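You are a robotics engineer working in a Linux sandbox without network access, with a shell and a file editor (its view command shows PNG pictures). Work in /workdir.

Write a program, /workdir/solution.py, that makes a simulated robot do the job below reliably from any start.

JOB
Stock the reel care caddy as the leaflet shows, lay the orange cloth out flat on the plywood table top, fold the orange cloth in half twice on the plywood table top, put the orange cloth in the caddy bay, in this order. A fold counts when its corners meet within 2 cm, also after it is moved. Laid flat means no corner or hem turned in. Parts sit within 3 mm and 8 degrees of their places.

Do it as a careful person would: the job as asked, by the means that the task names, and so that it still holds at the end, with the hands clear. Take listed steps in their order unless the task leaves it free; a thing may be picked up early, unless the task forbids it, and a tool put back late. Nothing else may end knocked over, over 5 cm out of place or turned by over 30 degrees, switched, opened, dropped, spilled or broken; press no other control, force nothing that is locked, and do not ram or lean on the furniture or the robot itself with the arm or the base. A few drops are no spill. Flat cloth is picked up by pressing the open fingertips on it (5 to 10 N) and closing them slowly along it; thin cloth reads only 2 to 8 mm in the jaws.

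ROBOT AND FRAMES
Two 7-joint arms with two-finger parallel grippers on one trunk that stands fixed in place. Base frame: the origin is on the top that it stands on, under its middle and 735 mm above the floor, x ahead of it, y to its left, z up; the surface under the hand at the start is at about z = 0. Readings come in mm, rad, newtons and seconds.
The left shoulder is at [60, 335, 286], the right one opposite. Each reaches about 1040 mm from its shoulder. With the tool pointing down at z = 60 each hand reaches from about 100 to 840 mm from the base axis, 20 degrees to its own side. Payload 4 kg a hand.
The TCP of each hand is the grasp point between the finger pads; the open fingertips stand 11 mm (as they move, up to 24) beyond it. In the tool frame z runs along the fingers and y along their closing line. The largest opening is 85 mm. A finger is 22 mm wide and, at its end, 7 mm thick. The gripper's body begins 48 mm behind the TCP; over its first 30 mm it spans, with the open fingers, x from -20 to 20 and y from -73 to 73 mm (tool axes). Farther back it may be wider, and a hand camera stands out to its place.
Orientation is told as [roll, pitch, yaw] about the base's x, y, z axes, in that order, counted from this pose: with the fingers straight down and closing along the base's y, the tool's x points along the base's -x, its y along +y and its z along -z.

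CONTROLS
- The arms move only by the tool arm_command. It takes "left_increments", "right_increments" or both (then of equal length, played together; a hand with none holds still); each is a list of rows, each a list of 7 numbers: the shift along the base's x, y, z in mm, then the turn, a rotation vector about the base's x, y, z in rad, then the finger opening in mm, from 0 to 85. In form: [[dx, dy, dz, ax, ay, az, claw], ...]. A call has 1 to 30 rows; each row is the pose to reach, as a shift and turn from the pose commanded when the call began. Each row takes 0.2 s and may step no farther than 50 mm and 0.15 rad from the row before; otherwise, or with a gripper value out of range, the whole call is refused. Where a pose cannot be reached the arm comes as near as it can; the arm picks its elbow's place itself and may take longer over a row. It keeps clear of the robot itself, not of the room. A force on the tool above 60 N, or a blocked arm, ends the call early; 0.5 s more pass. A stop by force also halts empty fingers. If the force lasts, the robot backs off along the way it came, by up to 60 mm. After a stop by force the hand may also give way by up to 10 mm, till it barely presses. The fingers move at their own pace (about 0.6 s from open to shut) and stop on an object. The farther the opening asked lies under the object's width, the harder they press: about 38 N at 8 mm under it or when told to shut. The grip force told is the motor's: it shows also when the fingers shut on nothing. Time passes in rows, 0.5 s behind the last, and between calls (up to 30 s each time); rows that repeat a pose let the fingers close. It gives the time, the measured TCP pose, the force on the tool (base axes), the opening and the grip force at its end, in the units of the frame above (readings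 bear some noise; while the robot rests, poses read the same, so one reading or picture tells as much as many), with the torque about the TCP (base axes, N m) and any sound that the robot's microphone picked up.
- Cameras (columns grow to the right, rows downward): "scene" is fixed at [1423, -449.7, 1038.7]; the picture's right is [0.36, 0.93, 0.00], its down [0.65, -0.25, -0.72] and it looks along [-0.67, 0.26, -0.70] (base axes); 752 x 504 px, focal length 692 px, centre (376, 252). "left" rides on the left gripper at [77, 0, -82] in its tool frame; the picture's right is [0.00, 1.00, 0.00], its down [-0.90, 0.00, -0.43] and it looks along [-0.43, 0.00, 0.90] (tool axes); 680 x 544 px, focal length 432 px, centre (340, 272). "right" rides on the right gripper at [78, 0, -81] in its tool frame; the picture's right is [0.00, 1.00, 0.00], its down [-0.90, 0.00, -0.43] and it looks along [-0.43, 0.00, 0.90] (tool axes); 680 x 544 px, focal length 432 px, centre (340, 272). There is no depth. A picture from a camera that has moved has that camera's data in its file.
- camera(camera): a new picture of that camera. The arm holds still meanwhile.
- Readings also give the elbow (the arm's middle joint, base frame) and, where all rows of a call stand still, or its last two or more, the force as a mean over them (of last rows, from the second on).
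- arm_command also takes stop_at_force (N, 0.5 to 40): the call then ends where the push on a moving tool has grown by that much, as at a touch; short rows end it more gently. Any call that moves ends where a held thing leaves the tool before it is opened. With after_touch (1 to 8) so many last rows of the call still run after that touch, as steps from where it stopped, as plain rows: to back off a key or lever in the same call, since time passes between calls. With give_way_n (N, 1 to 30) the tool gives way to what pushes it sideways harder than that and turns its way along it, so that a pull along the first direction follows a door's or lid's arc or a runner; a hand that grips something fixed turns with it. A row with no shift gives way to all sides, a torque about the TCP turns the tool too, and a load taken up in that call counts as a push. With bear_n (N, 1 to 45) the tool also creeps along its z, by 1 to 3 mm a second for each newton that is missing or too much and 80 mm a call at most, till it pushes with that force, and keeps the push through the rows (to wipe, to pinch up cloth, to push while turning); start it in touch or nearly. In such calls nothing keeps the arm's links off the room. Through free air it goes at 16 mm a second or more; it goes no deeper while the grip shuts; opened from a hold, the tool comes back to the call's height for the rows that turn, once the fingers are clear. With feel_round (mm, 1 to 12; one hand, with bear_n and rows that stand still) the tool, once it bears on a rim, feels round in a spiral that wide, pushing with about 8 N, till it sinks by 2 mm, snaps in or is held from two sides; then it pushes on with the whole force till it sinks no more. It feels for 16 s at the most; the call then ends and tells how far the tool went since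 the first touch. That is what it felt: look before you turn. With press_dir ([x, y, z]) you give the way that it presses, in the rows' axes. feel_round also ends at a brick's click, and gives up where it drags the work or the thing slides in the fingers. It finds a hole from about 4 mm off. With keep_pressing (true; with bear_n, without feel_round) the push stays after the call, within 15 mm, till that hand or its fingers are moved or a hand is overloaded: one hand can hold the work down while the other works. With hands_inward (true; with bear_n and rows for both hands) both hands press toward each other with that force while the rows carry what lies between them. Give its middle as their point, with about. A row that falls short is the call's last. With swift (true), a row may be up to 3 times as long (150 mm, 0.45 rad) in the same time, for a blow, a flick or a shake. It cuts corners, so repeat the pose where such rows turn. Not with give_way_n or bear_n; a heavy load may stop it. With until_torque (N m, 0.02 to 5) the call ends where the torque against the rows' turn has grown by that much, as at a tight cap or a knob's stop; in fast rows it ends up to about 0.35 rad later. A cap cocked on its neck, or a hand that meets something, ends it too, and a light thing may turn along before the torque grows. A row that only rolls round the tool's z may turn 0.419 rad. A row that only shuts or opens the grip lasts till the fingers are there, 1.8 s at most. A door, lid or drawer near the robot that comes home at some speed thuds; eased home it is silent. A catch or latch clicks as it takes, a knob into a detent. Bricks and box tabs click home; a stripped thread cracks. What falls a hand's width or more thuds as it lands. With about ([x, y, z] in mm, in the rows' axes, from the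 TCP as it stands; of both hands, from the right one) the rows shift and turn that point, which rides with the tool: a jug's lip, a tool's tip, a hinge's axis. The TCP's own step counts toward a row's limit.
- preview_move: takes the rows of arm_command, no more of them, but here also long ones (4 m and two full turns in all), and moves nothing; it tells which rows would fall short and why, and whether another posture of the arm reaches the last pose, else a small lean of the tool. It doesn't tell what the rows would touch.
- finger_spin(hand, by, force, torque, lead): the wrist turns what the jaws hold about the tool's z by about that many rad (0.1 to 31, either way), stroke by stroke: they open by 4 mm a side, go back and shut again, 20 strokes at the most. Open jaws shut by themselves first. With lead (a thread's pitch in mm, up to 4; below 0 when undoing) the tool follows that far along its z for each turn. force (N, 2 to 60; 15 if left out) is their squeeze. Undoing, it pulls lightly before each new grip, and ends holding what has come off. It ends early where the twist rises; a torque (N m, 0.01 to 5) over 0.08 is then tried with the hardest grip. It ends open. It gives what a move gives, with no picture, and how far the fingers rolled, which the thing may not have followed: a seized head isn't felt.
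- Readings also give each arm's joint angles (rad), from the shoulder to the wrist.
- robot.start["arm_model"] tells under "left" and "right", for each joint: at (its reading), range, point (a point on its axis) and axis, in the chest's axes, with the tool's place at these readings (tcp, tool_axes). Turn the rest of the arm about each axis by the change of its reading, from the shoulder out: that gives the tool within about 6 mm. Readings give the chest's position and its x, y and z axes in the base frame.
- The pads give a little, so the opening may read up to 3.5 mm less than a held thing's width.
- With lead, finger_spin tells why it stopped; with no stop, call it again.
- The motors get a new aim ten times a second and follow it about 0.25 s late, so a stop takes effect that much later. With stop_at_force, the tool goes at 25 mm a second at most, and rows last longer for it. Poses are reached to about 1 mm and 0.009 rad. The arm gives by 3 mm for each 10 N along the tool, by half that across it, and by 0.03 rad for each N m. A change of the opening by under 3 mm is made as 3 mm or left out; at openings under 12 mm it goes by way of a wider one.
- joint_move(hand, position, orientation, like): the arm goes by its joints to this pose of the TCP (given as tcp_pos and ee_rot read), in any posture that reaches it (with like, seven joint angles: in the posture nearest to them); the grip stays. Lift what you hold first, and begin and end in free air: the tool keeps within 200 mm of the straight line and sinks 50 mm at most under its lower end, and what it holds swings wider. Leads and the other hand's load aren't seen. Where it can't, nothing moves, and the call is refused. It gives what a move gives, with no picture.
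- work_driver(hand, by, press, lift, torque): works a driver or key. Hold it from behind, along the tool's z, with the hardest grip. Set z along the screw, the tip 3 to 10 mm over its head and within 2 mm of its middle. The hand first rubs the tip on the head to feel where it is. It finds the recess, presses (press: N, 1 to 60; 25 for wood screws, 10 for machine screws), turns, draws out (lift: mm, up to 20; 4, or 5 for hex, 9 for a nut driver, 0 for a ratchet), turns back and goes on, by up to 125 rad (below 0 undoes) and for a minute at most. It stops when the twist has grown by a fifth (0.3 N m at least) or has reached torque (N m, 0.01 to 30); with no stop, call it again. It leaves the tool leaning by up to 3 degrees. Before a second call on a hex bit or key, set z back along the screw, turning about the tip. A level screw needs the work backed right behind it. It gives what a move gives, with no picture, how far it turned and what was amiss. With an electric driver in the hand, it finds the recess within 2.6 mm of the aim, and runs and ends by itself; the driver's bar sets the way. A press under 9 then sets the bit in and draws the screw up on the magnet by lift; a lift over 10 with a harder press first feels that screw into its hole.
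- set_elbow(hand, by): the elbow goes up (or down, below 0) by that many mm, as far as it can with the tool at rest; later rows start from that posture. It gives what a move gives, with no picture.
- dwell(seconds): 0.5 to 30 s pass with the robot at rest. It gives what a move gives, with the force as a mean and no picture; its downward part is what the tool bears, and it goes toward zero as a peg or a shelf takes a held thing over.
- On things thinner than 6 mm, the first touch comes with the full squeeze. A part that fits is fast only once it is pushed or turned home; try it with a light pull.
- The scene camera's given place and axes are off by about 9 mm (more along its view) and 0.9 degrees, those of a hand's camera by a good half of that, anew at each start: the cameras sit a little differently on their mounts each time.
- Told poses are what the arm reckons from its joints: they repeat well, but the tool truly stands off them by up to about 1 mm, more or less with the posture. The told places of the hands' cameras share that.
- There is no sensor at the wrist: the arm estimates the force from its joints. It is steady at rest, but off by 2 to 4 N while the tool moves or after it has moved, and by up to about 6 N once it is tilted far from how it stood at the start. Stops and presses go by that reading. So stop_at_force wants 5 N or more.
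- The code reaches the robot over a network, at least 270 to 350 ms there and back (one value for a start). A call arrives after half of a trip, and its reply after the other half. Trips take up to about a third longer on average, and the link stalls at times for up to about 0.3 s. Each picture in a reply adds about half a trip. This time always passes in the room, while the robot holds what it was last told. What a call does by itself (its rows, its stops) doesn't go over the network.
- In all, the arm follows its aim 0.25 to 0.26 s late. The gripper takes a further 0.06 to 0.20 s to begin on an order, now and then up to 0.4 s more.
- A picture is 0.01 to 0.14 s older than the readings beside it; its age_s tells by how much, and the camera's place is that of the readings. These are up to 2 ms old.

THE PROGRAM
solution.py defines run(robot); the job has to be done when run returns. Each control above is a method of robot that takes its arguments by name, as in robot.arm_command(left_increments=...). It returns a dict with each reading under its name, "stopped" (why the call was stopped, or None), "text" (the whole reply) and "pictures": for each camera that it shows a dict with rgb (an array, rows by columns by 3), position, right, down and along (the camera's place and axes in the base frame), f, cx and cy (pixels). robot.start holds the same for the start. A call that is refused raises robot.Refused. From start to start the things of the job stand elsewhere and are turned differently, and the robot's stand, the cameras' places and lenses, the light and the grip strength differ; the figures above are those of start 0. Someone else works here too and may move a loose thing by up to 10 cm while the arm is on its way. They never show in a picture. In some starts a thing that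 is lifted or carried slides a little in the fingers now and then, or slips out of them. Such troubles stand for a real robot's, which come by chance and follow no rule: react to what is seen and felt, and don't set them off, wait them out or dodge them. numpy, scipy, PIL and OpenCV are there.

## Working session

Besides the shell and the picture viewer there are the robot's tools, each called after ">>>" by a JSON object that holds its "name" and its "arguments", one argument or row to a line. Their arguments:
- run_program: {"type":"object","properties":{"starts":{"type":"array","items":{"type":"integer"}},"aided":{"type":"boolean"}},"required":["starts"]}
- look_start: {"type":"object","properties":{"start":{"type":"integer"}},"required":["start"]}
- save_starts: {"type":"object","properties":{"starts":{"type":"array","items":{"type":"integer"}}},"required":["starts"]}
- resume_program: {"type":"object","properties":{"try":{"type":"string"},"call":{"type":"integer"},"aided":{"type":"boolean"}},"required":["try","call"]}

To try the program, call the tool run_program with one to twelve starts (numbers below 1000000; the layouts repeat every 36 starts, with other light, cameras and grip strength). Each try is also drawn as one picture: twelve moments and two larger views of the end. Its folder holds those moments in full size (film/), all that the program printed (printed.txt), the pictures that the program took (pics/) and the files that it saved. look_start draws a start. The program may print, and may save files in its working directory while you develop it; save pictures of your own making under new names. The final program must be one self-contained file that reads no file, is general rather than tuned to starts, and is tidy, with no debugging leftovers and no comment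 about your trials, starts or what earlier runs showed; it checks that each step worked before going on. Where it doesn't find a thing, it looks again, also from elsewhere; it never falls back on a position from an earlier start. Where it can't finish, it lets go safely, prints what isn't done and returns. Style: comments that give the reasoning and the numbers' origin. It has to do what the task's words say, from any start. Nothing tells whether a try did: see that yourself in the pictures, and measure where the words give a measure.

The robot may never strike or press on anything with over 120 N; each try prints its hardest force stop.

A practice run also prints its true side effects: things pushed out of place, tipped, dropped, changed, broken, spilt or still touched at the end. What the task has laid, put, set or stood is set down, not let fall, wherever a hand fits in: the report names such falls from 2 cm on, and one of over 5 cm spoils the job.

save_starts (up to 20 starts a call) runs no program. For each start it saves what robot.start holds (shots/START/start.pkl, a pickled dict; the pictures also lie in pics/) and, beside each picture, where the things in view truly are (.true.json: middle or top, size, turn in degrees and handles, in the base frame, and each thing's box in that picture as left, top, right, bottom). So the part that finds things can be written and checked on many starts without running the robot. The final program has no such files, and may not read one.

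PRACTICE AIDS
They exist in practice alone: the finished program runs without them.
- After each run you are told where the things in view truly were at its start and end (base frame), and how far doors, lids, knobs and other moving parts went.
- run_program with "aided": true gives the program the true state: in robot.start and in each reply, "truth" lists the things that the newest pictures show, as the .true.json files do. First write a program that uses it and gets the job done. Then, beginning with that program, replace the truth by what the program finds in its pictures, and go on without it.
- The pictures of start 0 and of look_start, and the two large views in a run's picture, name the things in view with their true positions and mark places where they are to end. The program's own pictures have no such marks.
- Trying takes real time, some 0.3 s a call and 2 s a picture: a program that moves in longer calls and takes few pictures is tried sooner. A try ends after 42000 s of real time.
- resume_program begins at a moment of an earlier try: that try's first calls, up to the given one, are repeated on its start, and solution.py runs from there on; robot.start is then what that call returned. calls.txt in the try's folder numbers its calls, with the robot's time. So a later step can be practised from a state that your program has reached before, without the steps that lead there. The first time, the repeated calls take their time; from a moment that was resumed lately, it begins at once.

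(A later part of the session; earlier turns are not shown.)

```bash
cd /workdir; cat src/70_outline* src/75_plan*
```

```text
# -------------------------------------------------------------------- seeing the cloth

SIDE = 310.0            # the cloth's side, measured as it lies flat

# A point of the outline: the way into the cloth there, and how much it is like a true corner.
Corner = namedtuple("Corner", "point inward score")


def crossing(a, b):
    """Where two level lines, each (point, direction, ...), meet."""
    return a[0] + a[1] * np.cross(b[0] - a[0], b[1])[2] / (np.cross(a[1], b[1])[2] + 1e-9)


def border_of(quad, count):
    return np.concatenate([np.linspace(a, b, count, endpoint=False)
                           for a, b in zip(quad, np.roll(quad, -1, 0))])


class Outline:
    """The cloth as it lies, seen from above at one cell a millimetre."""

    def __init__(self, cells, mask, whole):
        self.origin, self.whole, self.area = cells[0, 0], whole, float(mask.sum())
        self.centre = cells[mask].mean(0)
        self.depth = distance_transform_edt(mask) - distance_transform_edt(~mask)
        border = cv2.findContours(mask.astype(np.uint8), cv2.RETR_EXTERNAL,
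                                  cv2.CHAIN_APPROX_NONE)[0][0][::-1, 0]
        border = gaussian_filter1d(cells[border[:, 1], border[:, 0]], 1.5, axis=0, mode="wrap")
        length = np.cumsum(np.linalg.norm(border - np.roll(border, 1, 0), axis=1))
        steps = np.arange(length[0], length[-1], 1.0)
        # Counterclockwise, a point each millimetre.
        self.border = np.column_stack([np.interp(steps, length, c) for c in border.T])

    def inside(self, points):
        """How far the points lie inside the outline."""
        index = (points - self.origin)[..., 1::-1]
        return map_coordinates(self.depth, index.reshape(-1, 2).T, order=1,
                               mode="nearest").reshape(index.shape[:-1])

    def corners(self):
        """The outline's tips. A true corner is sharp and square, between straight hems; or it
        ends a narrow point of bunched cloth, while a fold makes a wide one."""
        border, found = self.border, []
        before, after = (unit(s * (np.roll(border, -s * 22, 0) - border)) for s in (-1, 1))
        bend = np.arctan2(np.cross(before, after)[:, 2], (before * after).sum(1))
        for i in np.flatnonzero((bend > 0.45) & (bend == maximum_filter1d(bend, 45, mode="wrap"))):
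            a, b = (fit_line(border.take(i + s * np.arange(5, 38), 0, mode="wrap")) for s in (-1, 1))
            misfit = [np.arcsin(a[1] @ b[1]) / 0.3, max(a[2], b[2]) / 1.5,
                      dist(crossing(a, b), border[i]) / 8]
            arms = unit(border.take([i - 70, i + 70], 0, mode="wrap") - border[i])
            spread = np.arctan2(np.cross(arms[1], arms[0])[2], arms[0] @ arms[1]) % (2 * np.pi)
            found.append(Corner(border[i], unit(a[1] + b[1]),
                                1 / (1 + np.square(misfit).sum()) - 0.35 * (spread - np.pi / 2)))
        return found

    def quad(self):
        """The four-cornered figure that fits the outline, counterclockwise."""
        box = cv2.boxPoints(cv2.minAreaRect(self.border[:, :2].astype(np.float32)))
        quad = np.array([at(p, self.origin[2]) for p in box])
        for _ in range(2):
            lines = []
            for a, b in zip(quad, np.roll(quad, -1, 0)):
                marks = np.linspace(a, b, 50)[4:-4]
                nearest = np.linalg.norm(marks[:, None] - self.border, axis=2).argmin(1)
                lines.append(fit_line(self.border[nearest]))
            quad = np.array([crossing(lines[k - 1], lines[k]) for k in range(4)])
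        return quad

    def square(self, front):
        """The corners that the cloth would have if all of it lay flat; None if it is far from
        that. If it is too short, the hem toward front is taken to be the one turned in."""
        quad = self.quad()
        quad = np.roll(quad, -np.argmax((quad + np.roll(quad, -1, 0)) @ front), 0)
        for near, far in ((0, 3), (1, 2)):
            if SIDE - 60 < dist(quad[near], quad[far]) < SIDE - 16:
                quad[near] = quad[far] + unit(quad[near] - quad[far]) * (SIDE - 4)
        sides = np.linalg.norm(quad - np.roll(quad, -1, 0), axis=1)
        askew = abs(dist(quad[0], quad[2]) - dist(quad[1], quad[3]))
        return quad if np.abs(sides - SIDE).max() < 16 and askew < 45 else None

    def lack_at(self, point):
        """From the outline out to the point; nothing if the cloth covers it."""
        nearest = self.border[np.linalg.norm(self.border - point, axis=1).argmin()]
        return (point - nearest) * (self.inside(point) < 0)

    def excess(self, long, short):
        """By how much the outline is longer, wider and more askew than a rectangle of that size."""
        quad = self.quad()
        sides = np.linalg.norm(quad - np.roll(quad, -1, 0), axis=1)
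        sides = np.roll(sides, int(sides[::2].sum() < sides[1::2].sum()))
        return np.append(sides - [long, short] * 2, (dist(quad[0], quad[2]) - dist(quad[1], quad[3])) / 2)


def box_corners(low, high):
    return np.array(list(itertools.product(*zip(low, high))), float)


def see_cloth(view, bench, hand, centre, least=0.08):
    """The largest patch on the table that is much redder than the plywood, or None."""
    cells = grid(centre, (400, 400), 1.0, min(floor_under(bench.frame(), at(centre, 0)), BAY_Z) + 2)
    pixels = view.project(cells)

    def behind(box):
        covered = np.zeros(view.grey.shape, np.float32)
        hull = view.project(to_base(bench.caddy[hand], box_corners(box[0] - 2, box[1] + 2)))
        cv2.fillConvexPoly(covered, cv2.convexHull(hull.clip(-9999, 9999).astype(np.int32)), 1.0)
        return view.sample(covered, pixels) > 0.5

    room, seen, caddy = bench.room_at(cells), view.sees(pixels), behind(WALLS)
    table = seen & (room > 10) & ~caddy
    if table.sum() < 2.5 * least * SIDE ** 2:
        return None
    tones = view.sample(view.tones(bench.white[hand]), pixels)
    red, yellow, _ = np.moveaxis(tones - np.percentile(tones[table], 25, axis=0), -1, 0)
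    # The cloth is 0.33 redder than the plywood; its border is half way up. The caddy's wood is
    # as red, but only 0.15 yellower where the cloth is 0.45.
    mask = ((red > 0.18) & seen & ~behind(RACK)
            & np.where(caddy, cv2.GaussianBlur(yellow, (0, 0), 1.5) > 0.32, room > -30))
    mask = cv2.morphologyEx(mask.astype(np.uint8), cv2.MORPH_OPEN, np.ones((3, 3), np.uint8))
    labels = cv2.connectedComponents(mask, connectivity=4)[1]
    mask = binary_fill_holes(labels == np.bincount(labels[(mask > 0) & ((room > 0) | caddy)],
                                                   minlength=2).argmax())
    if not least < mask.sum() / SIDE ** 2 < 1.5:
        return None
    rim = cv2.dilate(mask.astype(np.uint8), np.ones((5, 5), np.uint8)) > 0
    whole = seen[rim].all() and not (rim[[0, -1]].any() or rim[:, [0, -1]].any())
    return Outline(cells, mask, whole)


def landed_corner(view, outline, corner, trail, aside):
    """Marks on the hem and on the side of a corner that should lie there, from the view past
    the fingers that hold the upper layer. trail leads into the cloth, aside out of it."""
    def marks(starts, way):
        rays = starts[:, None] + np.arange(-55, 56)[:, None] * way
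        first = (outline.inside(rays) > 0).argmax(1)
        found = rays[np.arange(len(rays)), first]
        return found[(first > 0) & view.sees(view.project(found - 5 * way))]

    hem = marks(corner - np.outer(np.arange(40, 85, 5), aside), trail)
    if len(hem) < 6:
        return None
    back = np.median((hem - corner) @ trail)
    side = marks(corner + np.outer(back + np.arange(12, 35, 4), trail), -aside)
    return (hem, np.median(side, 0)) if len(side) > 3 else None


# ------------------------------------------------------- planning to hang and lay the cloth

PINCH = 40.0            # opening of a pinch; it takes half of that up into the jaws
PINCH_INSET = 27.0      # from a corner along its hem: nearer, the pinch leaves the corner creased

# One way to hang the cloth from two pinches and lay it down: the span between them, how far
# behind them it comes to lie, its length then, how much farther back its lower hem lands, and the
# pinches' path (behind and over their last place). Down a slope the hem trails from its first
# touch, and the drag pulls it straight. For the fold they pass over the lower half, and come back.
Drape = namedtuple("Drape", "span behind length landing path")
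SPREAD = Drape(200.0, 295.0, SIDE, 40.0, ((375, 323), (315, 273), (55, 40), (15, 18), (0, 14)))
FOLD = Drape(220.0, 146.0, SIDE / 2, -85.0, ((-110, 320), (-79, 280), (154, 145), (135, 128),
                                             (90, 103), (45, 62), (12, 25), (0, 14)))

# Where the held line comes to rest: its middle, its heading, and the way the cloth trails.
Lane = namedtuple("Lane", "middle heading trail")
Spot = namedtuple("Spot", "cost point closing")


def fingertip(pose):
    """The spot that the shut fingers pinch: of leaning ones it is toward their lower edge."""
    x, _, z = axes_of(pose).T
    return pose[:3] + 24 * z - 8 * np.clip(x[2] / 0.15, -1, 1) * x


def tips_at(point, facing, lean, opening=0.0):
    pose = pose_at(point, facing, lean, opening)
    return changed(pose, by=point - fingertip(pose))


def touching(point, facing, lean, opening):
    """The pose whose fingertips just touch one layer of cloth there."""
    pose = tips_at(point, facing, lean, opening)
    return changed(pose, z=point[2] + 1 + tip_drop(pose))


def twist(hand, pose):
    return abs(wrap(pose[3] - heading(outward(hand, pose))))


def workable(bench, poses, margin=8):
    return (all(can_take(hand, pose) and bench.clearance(hand, pose) > margin
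                for hand, pose in poses.items()) and (len(poses) < 2 or gap_between(poses) > 6))


def cheapest(options, count=None):
    return sorted(options, key=lambda option: option[0])[:count]


def least_cost(options, most):
    return min([most, *(option[0] for option in options)])


def pinch_poses(bench, hand, spots, sides=(-1, 1)):
    """(cost, pose) of pinches there. Both fingertips must touch, so they lean only sideways."""
    options = []
    for (cost, point, closing), side in itertools.product(spots, sides):
        facing = closing + side * np.pi / 2
        floors = floor_under(bench.frame(), point + np.outer([-1, 0, 1], toward(closing)) * (PINCH / 2 + 14))
        if (twist(hand, pose_at(point, facing)) < TWIST and dist(point[:2], SHOULDER[hand][:2]) < 940
                and floors.max() == floors.min() < RACK_Z):
            for lean in np.radians(np.arange(-42, 43, 7)):
                pose = touching(at(point, floors[0]), facing, toward(facing) * lean, PINCH)
                # Bench.clearance takes the bay as filled to the brim.
                if workable(bench, {hand: changed(pose, by=UP * RACK_Z * (floors[0] > 0))}, 4):
                    options.append((cost + 3 * lean ** 2 + 0.03 * twist(hand, pose) ** 2, pose))
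    return cheapest(options)


def pinch_pairs(bench, ends, count, sides=(-1, 1)):
    """The cheapest (cost, poses by hand) for a hand at one of the spots of each end."""
    pairs = []
    for order in (ends, ends[::-1]):
        left, right = (pinch_poses(bench, *job, sides)[:16] for job in zip(HANDS, order))
        pairs += [(a[0] + b[0], dict(zip(HANDS, (a[1], b[1])))) for a in left for b in right]
    return list(itertools.islice((pair for pair in cheapest(pairs) if gap_between(pair[1]) > 12), count))


def corner_spots(outline, corner, partner, offset):
    """Pinches that far from the tip along its hem, with both fingertips on the cloth."""
    hem = max((turn(side * np.pi / 4) @ corner.inward for side in (-1, 1)),
              key=lambda hem: hem @ (partner - corner.point))
    wanted = corner.point + hem * offset
    points, spots = grid(wanted, (45, 45), 3, 0).reshape(-1, 3), []
    for turned in np.radians(np.arange(-90, 90, 22.5)):
        closing = heading(hem) + turned
        pads = np.array([toward(closing) * s * (PINCH / 2 + 5) + toward(closing + np.pi / 2) * t
                         for s in (-1, 0, 1) for t in (-10, 10)])
        good = points[(outline.inside(points[:, None] + pads) > 2).all(1)]
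        if len(good):
            away = np.linalg.norm(good - wanted, axis=1)
            # A ridge along the hem would leave the hem creased under; one across it doesn't.
            spots.append(Spot(away.min() / 30 + 2 * abs(turned), good[away.argmin()], closing))
    return spots


def hem_pinches(bench, quad, outline=None):
    """Pinch pairs at the ends of the quad's first hem, with the cameras turned off the cloth."""
    along, ends = unit(at(quad[1] - quad[0], 0)), []
    for corner, way in ((quad[0], along), (quad[1], -along)):
        # 13 mm inside the hem, the whole width of the fingertips is on the cloth.
        points = [at(corner, 0) + way * (PINCH_INSET + more) + np.cross(UP, along) * (13 + more / 2)
                  for more in range(0, 30, 2)]
        covered = (p for p in points if outline is None or outline.inside(p - way * (PINCH / 2 + 3)) > 2)
        ends.append([Spot(0, next(covered, points[-1]), heading(along))])
    return pinch_pairs(bench, ends, 2, (-1,))


def each_hem(quad):
    return [np.roll(quad, k, 0) for k in range(4)]


def laid_quad(lane, drape):
    """The corners as the cloth lies then, counterclockwise."""
    return rectangle(lane.middle + lane.trail * (drape.behind - drape.length), lane.trail, drape.length, SIDE)


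def rectangle(hem, axis, length, width):
    """The corners, counterclockwise, beginning with the two of the hem whose middle is given."""
    return to_base([*hem[:2], heading(axis)],
                   [[s * length, t * width / 2, 0] for s, t in ((0, 1), (0, -1), (1, -1), (1, 1))])


def laying(lane, drape):
    return [(lane.middle + lane.trail * back + UP * up, lane.heading) for back, up in drape.path]


class Hold:
    """The hands on the cloth as one frame. A rigid hold keeps the leans of its pinches and only
    nods about their line; otherwise the hands lean as little as they can."""

    def __init__(self, poses, rigid=True):
        self.hands, self.rigid = list(poses), rigid
        tips = np.array([fingertip(pose) for pose in poses.values()])
        self.middle, self.span = at(tips.mean(0), 0), dist(tips[0, :2], tips[-1, :2])
        self.heading = heading(tips[-1] - tips[0]) if self.span else poses[self.hands[0]][3]
        self.facings = [pose[3] - self.heading for pose in poses.values()]
        self.leans = [turn(-self.heading) @ at(pose[4:6], 0) * rigid for pose in poses.values()]

    def poses(self, middle, angle):
        """The hands' poses with the pinches' middle there and their line at that heading."""
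        along, across = toward(angle), toward(angle + np.pi / 2)
        for apart in [0] if self.rigid else np.arange(0, 0.9, 0.08):
            poses = {}
            for hand, side, facing, lean in zip(self.hands, (-1, 1), self.facings, self.leans):
                point = middle + along * side * self.span / 2
                way = outward(hand, point)
                way = across * np.sign(across @ way) if self.rigid else way
                for extra in np.arange(0, 1.3, 0.05):
                    pose = tips_at(point, angle + facing, turn(angle) @ lean + way * extra - along * side * apart)
                    if dist(pose[:3] - WRIST_BACK * axes_of(pose)[:, 2], SHOULDER[hand]) <= LONGEST:
                        break
                poses[hand] = pose
            if len(poses) < 2 or gap_between(poses) > 12:
                break
        return poses

    def turns_over(self, body, lane):
        """1 if cloth that lies toward body from the pinches is turned over in that lane, else -1."""
        return -np.cross(toward(self.heading), body)[2] * np.cross(toward(lane.heading), lane.trail)[2]

    def way_to(self, bench, lane, drape):
        """The (middle, heading) places from the pinches up, over and down the lane; or None."""
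        last = self.heading + wrap(lane.heading - self.heading)
        down = laying(lane._replace(heading=last), drape)
        over = [(self.middle + at(down[0][0] - self.middle, 0) * t, self.heading + (last - self.heading) * t)
                for t in np.linspace(0, 1, 7)]

        def brushes(places):
            return bench.over_tall_things(np.array([p + toward(angle) * SIDE * t for p, angle in places
                                                    for t in np.linspace(-0.5, 0.5, 7)]))

        z = drape.path[0][1] + 15 + TALLEST * brushes(over[1:])
        way = ([(at(self.middle, up), self.heading) for up in (40, z / 2)]
               + [(at(p, z), angle) for p, angle in over] + down)
        checks = [down[-1], *down[:3], way[5], way[2], (at(lane.middle, 130), last)]   # and to leave
        if brushes(down[:3]) or not all(workable(bench, self.poses(*place), 4) for place in checks):
            return None
        return way


class Lanes:
    """The places where cloth can be laid in one way, best first. then(lane) is the cost of
    taking it up from there for the next step."""

    def __init__(self, bench, drape, then):
        self.bench, self.drape, self.then = bench, drape, functools.cache(lambda k: then(self.all[k][1]))
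        middles = bench.cells[::4, ::4].reshape(-1, 3)
        middles, self.all = middles[bench.cloth_room(middles) > 25], []
        # From the left hand's pinch to the right hand's is the base's -y, give or take 105 degrees.
        for angle, side in itertools.product(np.radians(np.arange(-195, 16, 15)), (-1, 1)):
            trail = np.cross(UP, toward(angle)) * side
            quad = laid_quad(Lane(np.zeros(3), angle, trail), drape)
            room, landing = (bench.cloth_room(middles[:, None] + border_of(quad, 5) + trail * back).min(1)
                             for back in (0, drape.landing))
            cost = np.maximum(60 - np.minimum(room, landing + 15), 0) / 20 + 100 * (room < 28) + 100 * (landing < 15)
            for hand, end in zip(HANDS, (-0.5, 0.5)):
                # With the fingers plumb an arm reaches 720 mm; in the air it may lean for more.
                for back, easy in ((0, 700), (drape.path[0][0], 840)):
                    point = middles + toward(angle) * end * drape.span + trail * back
                    reach = np.linalg.norm((point - SHOULDER[hand])[:, :2], axis=1)
                    cost += (np.maximum(np.maximum(reach - easy, 430 - reach), 0) / 130) ** 2
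                cost += (np.linalg.norm((middles + quad.mean(0) - SHOULDER[hand])[:, :2], axis=1) / 800) ** 4
            self.all += [(cost[k], Lane(middles[k], angle, trail)) for k in np.argsort(cost)[:10] if cost[k] < 15]
        self.all = cheapest(self.all)

    def best(self, hold, extra=lambda lane: 0):
        """(cost, lane, way) of the best one that these hands can follow; extra is a further cost."""
        best = 50.0, None, None
        for cost, k in cheapest((cost + 0.25 * abs(wrap(lane.heading - hold.heading)) + extra(lane), k)
                                for k, (cost, lane) in enumerate(self.all)):
            if cost > best[0] - 0.3:
                break
            way = hold.way_to(self.bench, self.all[k][1], self.drape)
            if way and cost + self.then(k) < best[0]:
                best = cost + self.then(k), self.all[k][1], way
        return best


def fold_plans(bench, lanes, quad, outline=None):
    """(cost, quad, poses, lane, way) to fold the cloth from the quad's first hem. The lower half
    lands face down, so that the pinched face is outside and the fingers aren't folded in."""
    plans = []
    for cost, poses in hem_pinches(bench, quad, outline):
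        hold = Hold(poses)
        hold.span -= PINCH
        extra, lane, way = lanes.best(hold, lambda lane: 100 * (hold.turns_over(axis_of(quad), lane) > 0))
        if lane:
            return [(cost + extra, quad, poses, lane, way)]
    return plans


def fold_places(bench, lanes):
    """(cost, quad) of places from which the flat cloth can be folded, also if it lies a bit off."""
    middles, leans, places = bench.cells[::2, ::2].reshape(-1, 3), np.radians(np.arange(-42, 43, 7)), []
    middles = middles[bench.cloth_room(middles) > 20]
    for angle in np.radians(np.arange(0, 360, 15)):
        axis = toward(angle)
        quad = rectangle(np.zeros(3), axis, SIDE, SIDE)
        wrists = (WRIST_BACK + 24) * (np.outer(np.cos(leans), UP) + np.outer(np.sin(leans), axis))

        def strain(hand, corner):
            pinches = middles + corner * (1 - 2 * PINCH_INSET / SIDE) + axis * 13
            spans = np.linalg.norm(pinches[:, None] + wrists - SHOULDER[hand], axis=2)
            return np.where(spans < LONGEST, 3 * leans ** 2 + np.maximum(spans - LONGEST + 30, 0) / 15, 100).min(1)

        room = bench.cloth_room(middles[:, None] + border_of(quad, 8)).min(1)
        cost = np.minimum(*(sum(map(strain, HANDS, ends)) for ends in (quad[:2], quad[1::-1])))
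        cost += np.maximum(35 - room, 0) / 15 + 100 * (room < 12)
        for k in np.argsort(cost)[:60:6]:
            plans = fold_plans(bench, lanes, middles[k] + quad) if cost[k] < 10 else []
            if plans:
                places.append((cost[k] + plans[0][0], middles[k] + quad))
                break
    return cheapest(places, 5)
```

```bash
cd /workdir; cat src/77_edge* src/80_cloth* src/90_run*
```

```text
# -------------------------------------------- planning to take folded cloth by its faces

# A pinch from above shifts folded layers against each other by 10 mm and more. So folded cloth
# is slid till a hem juts over the table's edge, and is taken there between the flat pads.
# Its four corners are listed counterclockwise, beginning with the two of that hem.
JUT = 25.0              # two layers stand out this far without drooping
PRESS_BACK = 70.0       # the fingertips slide it from there: more cloth before them would buckle

# A hand on a hem: how far its fingers are turned off square, and the side that its camera is on.
Clamp = namedtuple("Clamp", "hand yaw side")


def axis_of(quad):
    """The way from the hem into the cloth."""
    return unit(at(quad[2] + quad[3] - quad[0] - quad[1], 0))


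def length_of(quad):
    return dist(quad[:2].mean(0), quad[2:].mean(0))


def hem_first(quad, axis):
    return max(each_hem(quad), key=lambda rolled: axis_of(rolled) @ axis)


def slide_ways(quad, target):
    """(cost, points, headings) of curves for the pressed spot. Cloth that is pulled near one end
    swings in behind like a trailer; what it must be turned beyond that may wrinkle it."""
    axes = axis_of(quad), axis_of(target)
    start, end = (at(q[:2].mean(0), 0) + axis * PRESS_BACK for q, axis in zip((quad, target), axes))
    length, span, angle = length_of(quad), dist(start, end), heading(axes[0])
    arm, limp = length / 2 - PRESS_BACK, 2 * (length / SIDE) ** 3
    swing = arm / (arm ** 2 + (length ** 2 + dist(*quad[:2]) ** 2) / 12)   # rad for each mm aside
    t = np.linspace(0, 1, 3 + int(max(span / 16, abs(wrap(heading(axes[1]) - angle)) / 0.08)))[:, None]
    for lead, tail in itertools.product((0, 0.35, 0.7), repeat=2):
        points = ((1 - t) ** 3 * start + 3 * (1 - t) ** 2 * t * (start - axes[0] * lead * span)
                  + 3 * (1 - t) * t ** 2 * (end + axes[1] * tail * span) + t ** 3 * end)
        angles, cost = [angle], 0.0
        for x, y, _ in np.diff(points, axis=0):
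            c, s = np.cos(angles[-1]), np.sin(angles[-1])
            angles.append(angles[-1] - swing * (c * y - s * x))
            cost += np.hypot(x, y) / 500 + limp * max(c * x + s * y, 0) / 60   # pushing wrinkles it too
        forced = wrap(heading(axes[1]) - angles[-1])
        for first, last in ((0, 1), (0, 0.55), (0.3, 0.7)):
            yield (cost + abs(forced) * (limp + 0.05 / (last - first)), points,
                   angles + forced * np.clip((t[:, 0] - first) / (last - first), 0, 1))


def free_slides(bench, jobs):
    """Of all ways for these (cost, quad, target), those that keep clear: (cost, target, stations)."""
    for cost, quad, target, points, angles in cheapest(
            (cost + extra, quad, target, points, angles) for cost, quad, target in jobs
            for extra, points, angles in slide_ways(quad, target)):
        border = from_base([*points[0, :2], angles[0]], border_of(quad, 8))
        swept = np.array([to_base([*p[:2], angle], border) for p, angle in zip(points, angles)])
        room, jut = bench.sliding_room(swept).min(1), bench.overhang(swept).max(1)
        if room.min() > min(room[0] - 3, 5) and jut.max() < max(jut[0], JUT) + 12:
            yield cost, target, list(zip(points, angles))


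def pressing(bench, hand, stations, turned):
    """Poses with both fingertips on the cloth at each station, or None."""
    poses = []
    for point, angle in stations:
        way = toward(angle + turned)
        way *= np.sign(way @ outward(hand, point))
        lean = least_lean(hand, at(point, 30), way)
        poses.append(touching(at(point, 2), angle + turned, way * min(lean, 1), 70))
        if lean > 0.75 or not workable(bench, {hand: poses[-1]}):
            return None
    return poses


def slide_plan(bench, jobs):
    """(hand, poses, target) for the best of these (cost, quad, target), or None."""
    for _, target, stations in itertools.islice(free_slides(bench, jobs), 40):
        plans = []
        for hand, turned in itertools.product(HANDS, np.radians(np.arange(0, 360, 30))):
            poses = pressing(bench, hand, stations, turned)
            if poses:
                plans.append((max(np.hypot(*pose[4:6]) + 0.05 * twist(hand, pose) ** 2 for pose in poses)
                              + 0.1 * abs(np.sin(turned)), hand, poses))
        if plans:
            return *cheapest(plans)[0][1:], target
    return None


def clamping(clamp, tip, axis, path, opening=0.0):
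    """Poses for each (along the axis, up, degrees) of the path, with the fingertips that far from
    the tip, and the fingers pitched down by that much about the hem."""
    z = turn(clamp.yaw) @ axis
    x = np.cross(z, UP) * clamp.side
    poses = []
    for along, up, degrees in path:
        R = cv2.Rodrigues(np.cross(UP, axis) * np.radians(degrees))[0] @ np.column_stack([x, np.cross(z, x), z])
        poses.append(pose_of(tip + axis * along + UP * up - 24 * R[:, 2], R, opening))
    return poses


def taking(clamp, tip, axis):
    """From above, round the hem and onto it; 12 degrees keep the lower finger off the table."""
    return clamping(clamp, tip, axis, ((-40, 130, 60), (-45, 60, 25), (-35, 2, 12), (0, 2, 12)), 50)


def folding_over(bench, clamp, tip, axis, depth, length, _):
    """(cost, poses that lay the held hem on the far one, poses that let go). The arch is so low
    that the cloth hangs slack, and what lies on the table stays there."""
    end = length - 2 * depth
    return [(0, clamping(clamp, tip, axis, (
        (8, 25, 45), (30, 52, 80), (70, 75, 90), (130, 85, 90), (190, 75, 90), (end - 40, 52, 92),
        (end - 18, 26, 108), (end - 3, 13, 130))), clamping(clamp, tip + axis * end, axis, (
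            (-1, 14, 130), (-1, 14, 130), (35, 14, 130), (45, 80, 110)), 12))]


def into_bay(bench, clamp, tip, axis, depth, length, aside):
    """The same for hanging the cloth and laying it along the bay. It lands 20 mm inside one wall
    and is dragged 40 mm, which pulls it straight."""
    caddy, hang = bench.frame(), length - depth
    for way, pitch in itertools.product((-1, 1), (55, 68)):
        trail = toward(caddy[2]) * way
        middle = to_base(caddy, at(BAY_MIDDLE, BAY_Z)) + np.cross(trail, UP) * aside
        end = middle + trail * (BAY_HALF[0] - 60 - hang)
        near = middle + trail * np.clip((tip - middle) @ trail, -110, 110)   # round the arm's foot
        lift = clamping(clamp, tip, axis, ((8, 30, 45), (35, 90, 80), (70, hang + 70, 90)))
        over = clamping(clamp, near, unit(axis + trail), ((0, hang + 62, 90),))
        down = clamping(clamp, end, trail, (
            (hang + 50, hang + 55, 90), (hang + 48, hang + 15, 90), (hang + 10, hang - 25, 90),
            (70, 65, 85), (25, 28, pitch / 2 + 45), (0, 11, pitch)))
        leave = clamping(clamp, end, trail, ((-1, 12, pitch), (-1, 12, pitch), (-28, 18, pitch + 7),
                                             (-32, 90, 75)), 16)
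        yield (pitch - 55) / 30 + 0.03 * twist(clamp.hand, down[0]) ** 2, lift + over + down, leave


def clamp_plan(bench, quad, aside, then):
    """(cost, hand, poses to take the hem, to lay it, to let go) or None. The hand takes it that
    far to the right of its middle; then is folding_over or into_bay."""
    axis, hem, plans = axis_of(quad), at(quad[:2].mean(0), 0), []
    for yaw, hand, side in itertools.product(np.radians([0, -7, 7, -14, 14, -21, 21, -28, 28, -35, 35]), HANDS, (-1, 1)):
        if 3 * yaw ** 2 > least_cost(plans, np.inf):
            break
        # The pad is 22 mm wide; its nearer corner stays 4 mm off the table.
        clamp, tip = Clamp(hand, yaw, side), hem + np.cross(axis, UP) * aside
        depth = (bench.overhang(tip) - 4 - 11 * abs(np.sin(yaw))) / (axis @ bench.edge[1])
        take = taking(clamp, tip + axis * depth, axis)
        if all(can_take(hand, pose) for pose in take):
            for cost, lay, leave in then(bench, clamp, tip + axis * depth, axis, depth, length_of(quad), aside):
                knots = unwound(hand, take + lay + leave)
                # Bench.clearance takes the bay as filled to the brim.
                if all(workable(bench, {hand: changed(pose, z=max(pose[2], 70))}, 4)
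                       for pose in [*knots, *(knots[1:] + knots[:-1]) / 2]):
                    plans.append((cost + 3 * yaw ** 2 + 0.03 * twist(hand, take[-1]) ** 2, hand, take, lay, leave))
    return cheapest(plans)[0] if plans else None


def edge_places(bench, length, then):
    """(cost, quad) of places at the edge where cloth of that length can be taken, and 20 mm to
    either side of which it can too."""
    middle, inward = bench.edge
    quads = [rectangle(middle + np.cross(inward, UP) * along - inward * JUT, inward, length, SIDE / 2)
             for along in np.arange(-700, 701, 20)]
    costs = np.array([(bench.sliding_room(border_of(quad, 10)).min() > -10
                       and clamp_plan(bench, quad, 0, then) or [np.inf])[0] for quad in quads])
    return [(cost, quad) for cost, quad in zip(maximum_filter1d(costs, 3), quads) if cost < np.inf]


def at_the_edge(bench, places, jut):
    """The places, moved to where the edge was last seen."""
    inward = bench.edge[1]
    hems = [(cost, at(quad[:2].mean(0), 0), length_of(quad)) for cost, quad in places]
    return [(cost, rectangle(hem + inward * (bench.overhang(hem) - jut), inward, length, SIDE / 2))
            for cost, hem, length in hems]


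# ------------------------------------------------------------------ handling the cloth

V = dict(bonus=lambda a, b: 0, offset=26, flip=-6, wipe=True, first=40.0, carry_wipe=False, carry_flip=1.0)


class Folding:
    """Spreads the cloth, folds it twice and lays it in the bay."""

    def __init__(self, rig, bench):
        self.rig, self.bench = rig, bench
        self.spot, self.lane = None, None    # where the cloth was last seen or laid
        self.chance = np.random.default_rng(0)
        self.lanes = {
            SPREAD: Lanes(bench, SPREAD, lambda lane: least_cost(
                fold_pinches(bench, laid_quad(lane, SPREAD), FIRST_FOLD))),
            FIRST_FOLD: Lanes(bench, FIRST_FOLD, lambda lane: least_cost(
                fold_pinches(bench, laid_quad(lane, FIRST_FOLD), SECOND_FOLD))),
            SECOND_FOLD: Lanes(bench, SECOND_FOLD, lambda lane: least_cost(
                carry_plans(bench, laid_quad(lane, SECOND_FOLD), lane.trail, list(bay_lanes(bench)))))}

    def alone(self, hand, goal):
        """One hand goes to the goal, the other out of its way."""
        return travel_both(self.rig, self.bench, {hand: goal, other(hand): parking(other(hand))})

    def look_at(self, spot, height):
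        hand = nearer_hand(spot)
        for height in range(height, 601, 40):
            pose = overlook(hand, spot, height, 0.25)
            if pose is not None and self.bench.clearance(hand, pose) > 15 and self.alone(hand, pose):
                return see_cloth(self.rig.look(hand), self.bench, hand, spot)
        return None

    def look(self, height=520):
        """Look down on the cloth till a picture shows all of it; search the table if need be."""
        spots = [to_base(self.bench.frame(), (u, v, 0)) for u, v in
                 ((380, 0), (380, -250), (380, 250), (0, -250), (-380, 0))]
        spots = [self.spot] * (self.spot is not None) + spots
        for _ in range(9):
            outline = self.look_at(spots.pop(0), height) if spots else None
            if outline is not None:
                self.spot = outline.centre
                if outline.whole or height == 600:
                    return outline
                spots.insert(0, outline.centre)
            height = 600
        raise Trouble("the cloth wasn't found")

    def holding(self, hand):
        return self.rig.opening[hand] == 0 and self.rig.width(hand) > 1.1

    def bear(self, changes, force, steps):
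        """Press the fingertips on the table while each hand goes to its (opening, shift)."""
        ways = {}
        for hand, (opening, shift) in changes.items():
            here = self.rig.pose(hand)
            ways[hand] = [here] * 7    # the push takes over a second to build up
            for share in np.minimum(np.arange(1, steps + 3) / steps, 1):
                pose = changed(here, opening=here[6] + (opening - here[6]) * share, by=shift * share)
                ways[hand].append(changed(pose, by=UP * (tip_drop(pose) - tip_drop(here))))
        self.rig.move(ways, bear_n=force, press_dir=[0, 0, -1])

    def sideways(self, poses, share):
        """For each hand that share of its opening, along its jaws and toward the other hand."""
        middle = np.mean([pose[:3] for pose in poses.values()], 0)
        jaws = {hand: at(axes_of(pose)[:, 1], 0) for hand, pose in poses.items()}
        return {hand: jaws[hand] * (jaws[hand] @ unit(at(middle - pose[:3], 0))) * share
                for hand, pose in poses.items()}

    def pinch(self, poses, rigid=True):
        """Press the open fingertips on the cloth and close them slowly; gives the hold or None."""
        rig = self.rig
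        hover = {hand: reaching(hand, changed(pose, by=70 * UP)) for hand, pose in poses.items()}
        if not travel_both(rig, self.bench, {hand: hover.get(hand, parking(hand)) for hand in HANDS}):
            return None
        for up, step in ((22, 45), (5, 8)):
            rig.move({hand: [changed(pose, by=up * UP)] for hand, pose in poses.items()}, step)
        # The cloth between two hands can't stretch: the inner fingertips stay where they are.
        opening = max(pose[6] for pose in poses.values())
        shifts = self.sideways(poses, opening / 2)
        self.bear({hand: (0, shifts[hand]) for hand in poses}, 8, int(opening / 8))
        hold = Hold({hand: rig.pose(hand) for hand in poses}, rigid)
        rig.move({hand: [changed(rig.pose(hand), by=12 * UP)] for hand in poses})
        if all(map(self.holding, poses)):
            return hold
        self.smooth_out(poses, opening)
        return None

    def withdraw(self, hands, opening, away=np.zeros(3)):
        rig = self.rig
        rig.move({hand: [changed(rig.pose(hand), opening=opening)] * 2
                  + [reaching(hand, changed(rig.pose(hand), opening=opening, by=by))
                     for by in (away + 15 * UP, away + 100 * UP)] for hand in hands}, 25)

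    def smooth_out(self, hands, opening):
        """Undo the pinches: the fingertips press on the cloth as they open, and pull it flat."""
        rig = self.rig
        rig.move({hand: [changed(rig.pose(hand), by=-8 * UP)] for hand in hands}, 8)
        shifts = self.sideways({hand: rig.pose(hand) for hand in hands}, -opening / 2)
        self.bear({hand: (opening, shifts[hand]) for hand in hands}, 5, 6)
        self.withdraw(hands, opening)

    def carry(self, hold, places, step=22.0, **options):
        """Move the hold through these (middle, heading) places."""
        stations = [hold.poses(*place) for place in places]
        for _ in range(3):   # a hand that loses the cloth stops the call
            if not self.rig.move({hand: [poses[hand] for poses in stations] for hand in hold.hands},
                                 step, **options) or options:
                break
            here = self.rig.pose(hold.hands[0])
            nearest = np.argmin([dist(poses[hold.hands[0]][:3], here[:3]) for poses in stations])
            stations = stations[min(nearest + 1, len(stations) - 1):]
        hold.middle, hold.heading = places[-1]

    def stretch(self, hold):
        """Move the hands apart till the cloth between them is taut."""
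        rig, along, widest = self.rig, toward(hold.heading), 1.3 * SIDE
        left, right = hold.hands
        for _ in range(8):
            hold.span = widest
            self.carry(hold, [(hold.middle, hold.heading)], stop_at_force=6)
            hold.span = dist(*(fingertip(rig.pose(hand)) for hand in hold.hands))
            pull = (rig.force(left) - rig.force(right)) @ along / 2
            if pull > 2.5 or hold.span > widest - 5 or not all(map(self.holding, hold.hands)):
                break
        hold.span -= 4 + 2 * max(pull, 0)   # the arms give by about 1 mm a newton each
        print("NOTE stretch", round(hold.span), round(pull, 1))

    def lay(self, hold, way, lane, drape):
        """Follow the way that Hold.way_to gave, or its end; its last five places are the lane."""
        self.carry(hold, way[:-4])
        self.rig.wait(0.5)   # till it hangs still
        self.carry(hold, way[-4:], step=18)
        self.spot, self.lane = laid_quad(lane, drape).mean(0), lane

    def spread_plans(self, outline, flip):
        """Ways to hang the cloth from two tips, best first: neighbouring true corners are best.
        flip is the merit of laying it with its other face up."""
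        pairs = []
        for a, b in itertools.combinations(outline.corners(), 2):
            apart = dist(a.point, b.point) / SIDE
            merit = a.score + b.score + 0.7 * min(apart, 1) - 8 * max(apart - 1.03, 0) + V["bonus"](a, b)
            pairs += [(self.chance.normal(0, 0.05) - merit, a, b)] * (apart > 0.4)
        plans = []
        for flaw, a, b in cheapest(pairs):
            if plans and flaw + 0.15 > least_cost(cheapest(plans)):
                break
            # A pinch close to a true corner would leave it creased.
            offset = V["offset"] if dist(a.point, b.point) > 0.85 * SIDE else 25
            ends = [corner_spots(outline, a, b.point, offset), corner_spots(outline, b, a.point, offset)]
            for cost, poses in itertools.islice(pinch_pairs(self.bench, ends, SPREAD.opening), 2):
                hold = Hold(poses, False)
                across = toward(hold.heading + np.pi / 2)
                body = np.clip((outline.centre - hold.middle) @ across / 80, -1, 1)
                hold.span = max(hold.span, 220)

                def turns_over(lane):
                    return -body * (lane.trail @ toward(lane.heading + np.pi / 2))

                extra, lane, way = self.lanes[SPREAD].best(
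                    hold, lambda lane: abs(flip) - flip * turns_over(lane))
                if lane:
                    plans.append((flaw + 0.1 * (cost + 0.5 * extra), poses, lane, way, turns_over(lane)))
        return cheapest(plans)

    def spread(self, outline, flip):
        plans = self.spread_plans(outline, flip)
        if not plans:
            return self.drag(outline)
        _, poses, lane, way, turned_over = plans[0]
        print("NOTE spread", round(_, 2), [(fingertip(q)[:2].round(), round(np.degrees(wrap(q[3] - Hold(poses).heading - np.pi / 2, np.pi)))) for q in poses.values()], lane, "over %.1f" % turned_over)
        hold = self.pinch(poses, False)
        if hold is None:
            return
        easiest = min(range(2, len(way) - 4), key=lambda k: max(
            dist(way[k][0], shoulder) for shoulder in SHOULDER.values()))
        self.carry(hold, way[:easiest + 1])
        if all(map(self.holding, HANDS)):
            self.stretch(hold)
        self.lay(hold, way[easiest:], lane, SPREAD)
        if turned_over > 0.3:
            self.withdraw(HANDS, 16, -30 * lane.trail)   # brushes the held hem forward
        else:
            self.smooth_out(HANDS, SPREAD.opening + 8)

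    def drag(self, outline):
        """With one hand, hang the cloth from a tip and lay it where both arms reach it."""
        options = [(cost - 3 * corner.score, hand, pose) for corner in outline.corners() for hand in HANDS
                   for cost, pose in pinch_poses(self.bench, hand, corner_spots(
                       outline, corner, outline.centre, 15), SPREAD.opening)[:2]]
        for _, hand, pose in cheapest(options, 8):
            _, lane, way = self.lanes[SPREAD].best(Hold({hand: pose}, False))
            if lane:
                print("NOTE drag", hand, pose, lane)
                hold = self.pinch({hand: pose}, False)
                if hold:
                    self.lay(hold, way, lane, SPREAD)
                    self.withdraw([hand], SPREAD.opening)
                return
        raise Trouble("the cloth lies where no hand can pinch it")

    def sweep(self, point, lack):
        """Brush what is turned over there outward with the shut fingertips, and press it flat."""
        rig, out, options = self.rig, unit(lack), []
        ends = [point - lack * 2 - out * 30, point - out * 9]
        for hand, turned, far, tilt in itertools.product(HANDS, (0, -1, 1), np.arange(0, 1, 0.1), (0, 0.3)):
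            lean = outward(hand, point) * far + out * tilt
            poses = [touching(at(p, 0), heading(outward(hand, point)) + turned, lean, 0) for p in ends]
            if all(workable(self.bench, {hand: changed(pose, by=UP * up)}, 2)
                   for pose in poses for up in (0, 40)):
                options.append((far + tilt + 0.1 * abs(turned), hand, poses))
        for _, hand, (first, last) in cheapest(options, 1):
            if self.alone(hand, changed(first, by=40 * UP)):
                rig.go(hand, changed(first, by=6 * UP), changed(last, by=4 * UP), step=12)
                self.bear({hand: (0, out * 4)}, 5, 1)
                rig.go(hand, changed(rig.pose(hand), by=40 * UP))

    def tidy(self, outline):
        """Turn out the corners and hems of cloth that is nearly flat; gives its outline once it
        lies flat, else None."""
        doubtful = None
        # A crease springs back to 55 degrees when ironed, which leaves a corner 8 mm short.
        for allowed in (7, 12, 12):
            square = outline.square(self.front())
            if square is None:
                return None
            faults = [(point, outline.lack_at(point)) for a, b in zip(square, np.roll(square, 1, 0))
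                      for point in np.linspace(a, b, 5)[1:-1]]
            faults = [fault for fault in faults if np.linalg.norm(fault[1]) > 12]
            # Seen aslant a raised corner seems to lie flat, so look at each from straight above.
            for corner in square:
                if doubtful is None or any(dist(corner, point) < 100 for point, _ in doubtful):
                    lack = (self.look_at(corner, 220) or outline).lack_at(corner)
                    print("NOTE corner", corner[:2].round(), "lack %.0f overview %.0f" % (np.linalg.norm(lack), np.linalg.norm(outline.lack_at(corner))))
                    faults += [(corner, lack)] * int(np.linalg.norm(lack) > allowed)
            if not faults:
                return outline
            if doubtful and (allowed == 12 and sum(np.linalg.norm(lack) for _, lack in faults)
                             > sum(np.linalg.norm(lack) for _, lack in doubtful) - 8):
                return None
            for fault in faults:
                print("NOTE sweep", fault[0][:2].round(), fault[1][:2].round())
                self.sweep(*fault)
            outline, doubtful = self.look(), faults
        return None

    def fold(self, outline, drape):
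        """Lift the cloth by the line that halves it, so that it hangs double, and lay it down."""
        plans = []
        for cost, poses in fold_pinches(self.bench, outline.quad(), drape, 3):
            extra, lane, way = self.lanes[drape].best(Hold(poses))
            plans += [(cost + extra, poses, lane, way)] * bool(lane)
        for cost, poses, lane, way in cheapest(plans, 1):
            print("NOTE fold", round(cost, 2), [q.round(2).tolist() for q in poses.values()], lane)
            if drape == FIRST_FOLD and V["first"] != drape.opening:
                poses = {h: touching(at(fingertip(q), 0), q[3], q[4:6], V["first"]) for h, q in poses.items()}
            hold = self.pinch(poses)
            if hold:
                self.lay(hold, way, lane, drape)
                self.withdraw(HANDS, drape.opening / 2, -12 * lane.trail)
                return True
        return False

    def stow(self, outline, lanes):
        for _, poses, lane, way in carry_plans(self.bench, outline.quad(), self.lane.trail, lanes)[:1]:
            print("NOTE stow", round(_, 2), [q.round(2).tolist() for q in poses.values()], lane)
            hold = self.pinch(poses)
            if hold:
                self.lay(hold, way, lane, CARRY)
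                if V["carry_wipe"]:
                    self.smooth_out(poses, 70)
                else:
                    self.withdraw(poses, 60)
                return True
        return False

    def flatten(self):
        """Spread the cloth till it lies flat; gives its outline then."""
        for _ in range(12):
            outline = self.look()
            nearly = outline.square(self.front()) is not None
            flat = self.tidy(outline)
            if flat:
                return flat
            # What brushing doesn't turn out is tucked under, and must be brought to the top.
            self.spread(self.look() if nearly else outline, 6.0 if nearly else V["flip"])
        raise Trouble("the cloth doesn't lie flat")

    def front(self):
        return -self.lane.trail if self.lane else UP
def run(robot):
    rig = Rig(robot)
    bench = survey(rig)
    Stocking(rig, bench).stock()
    for hand in HANDS:
        park(rig, bench, hand)
```

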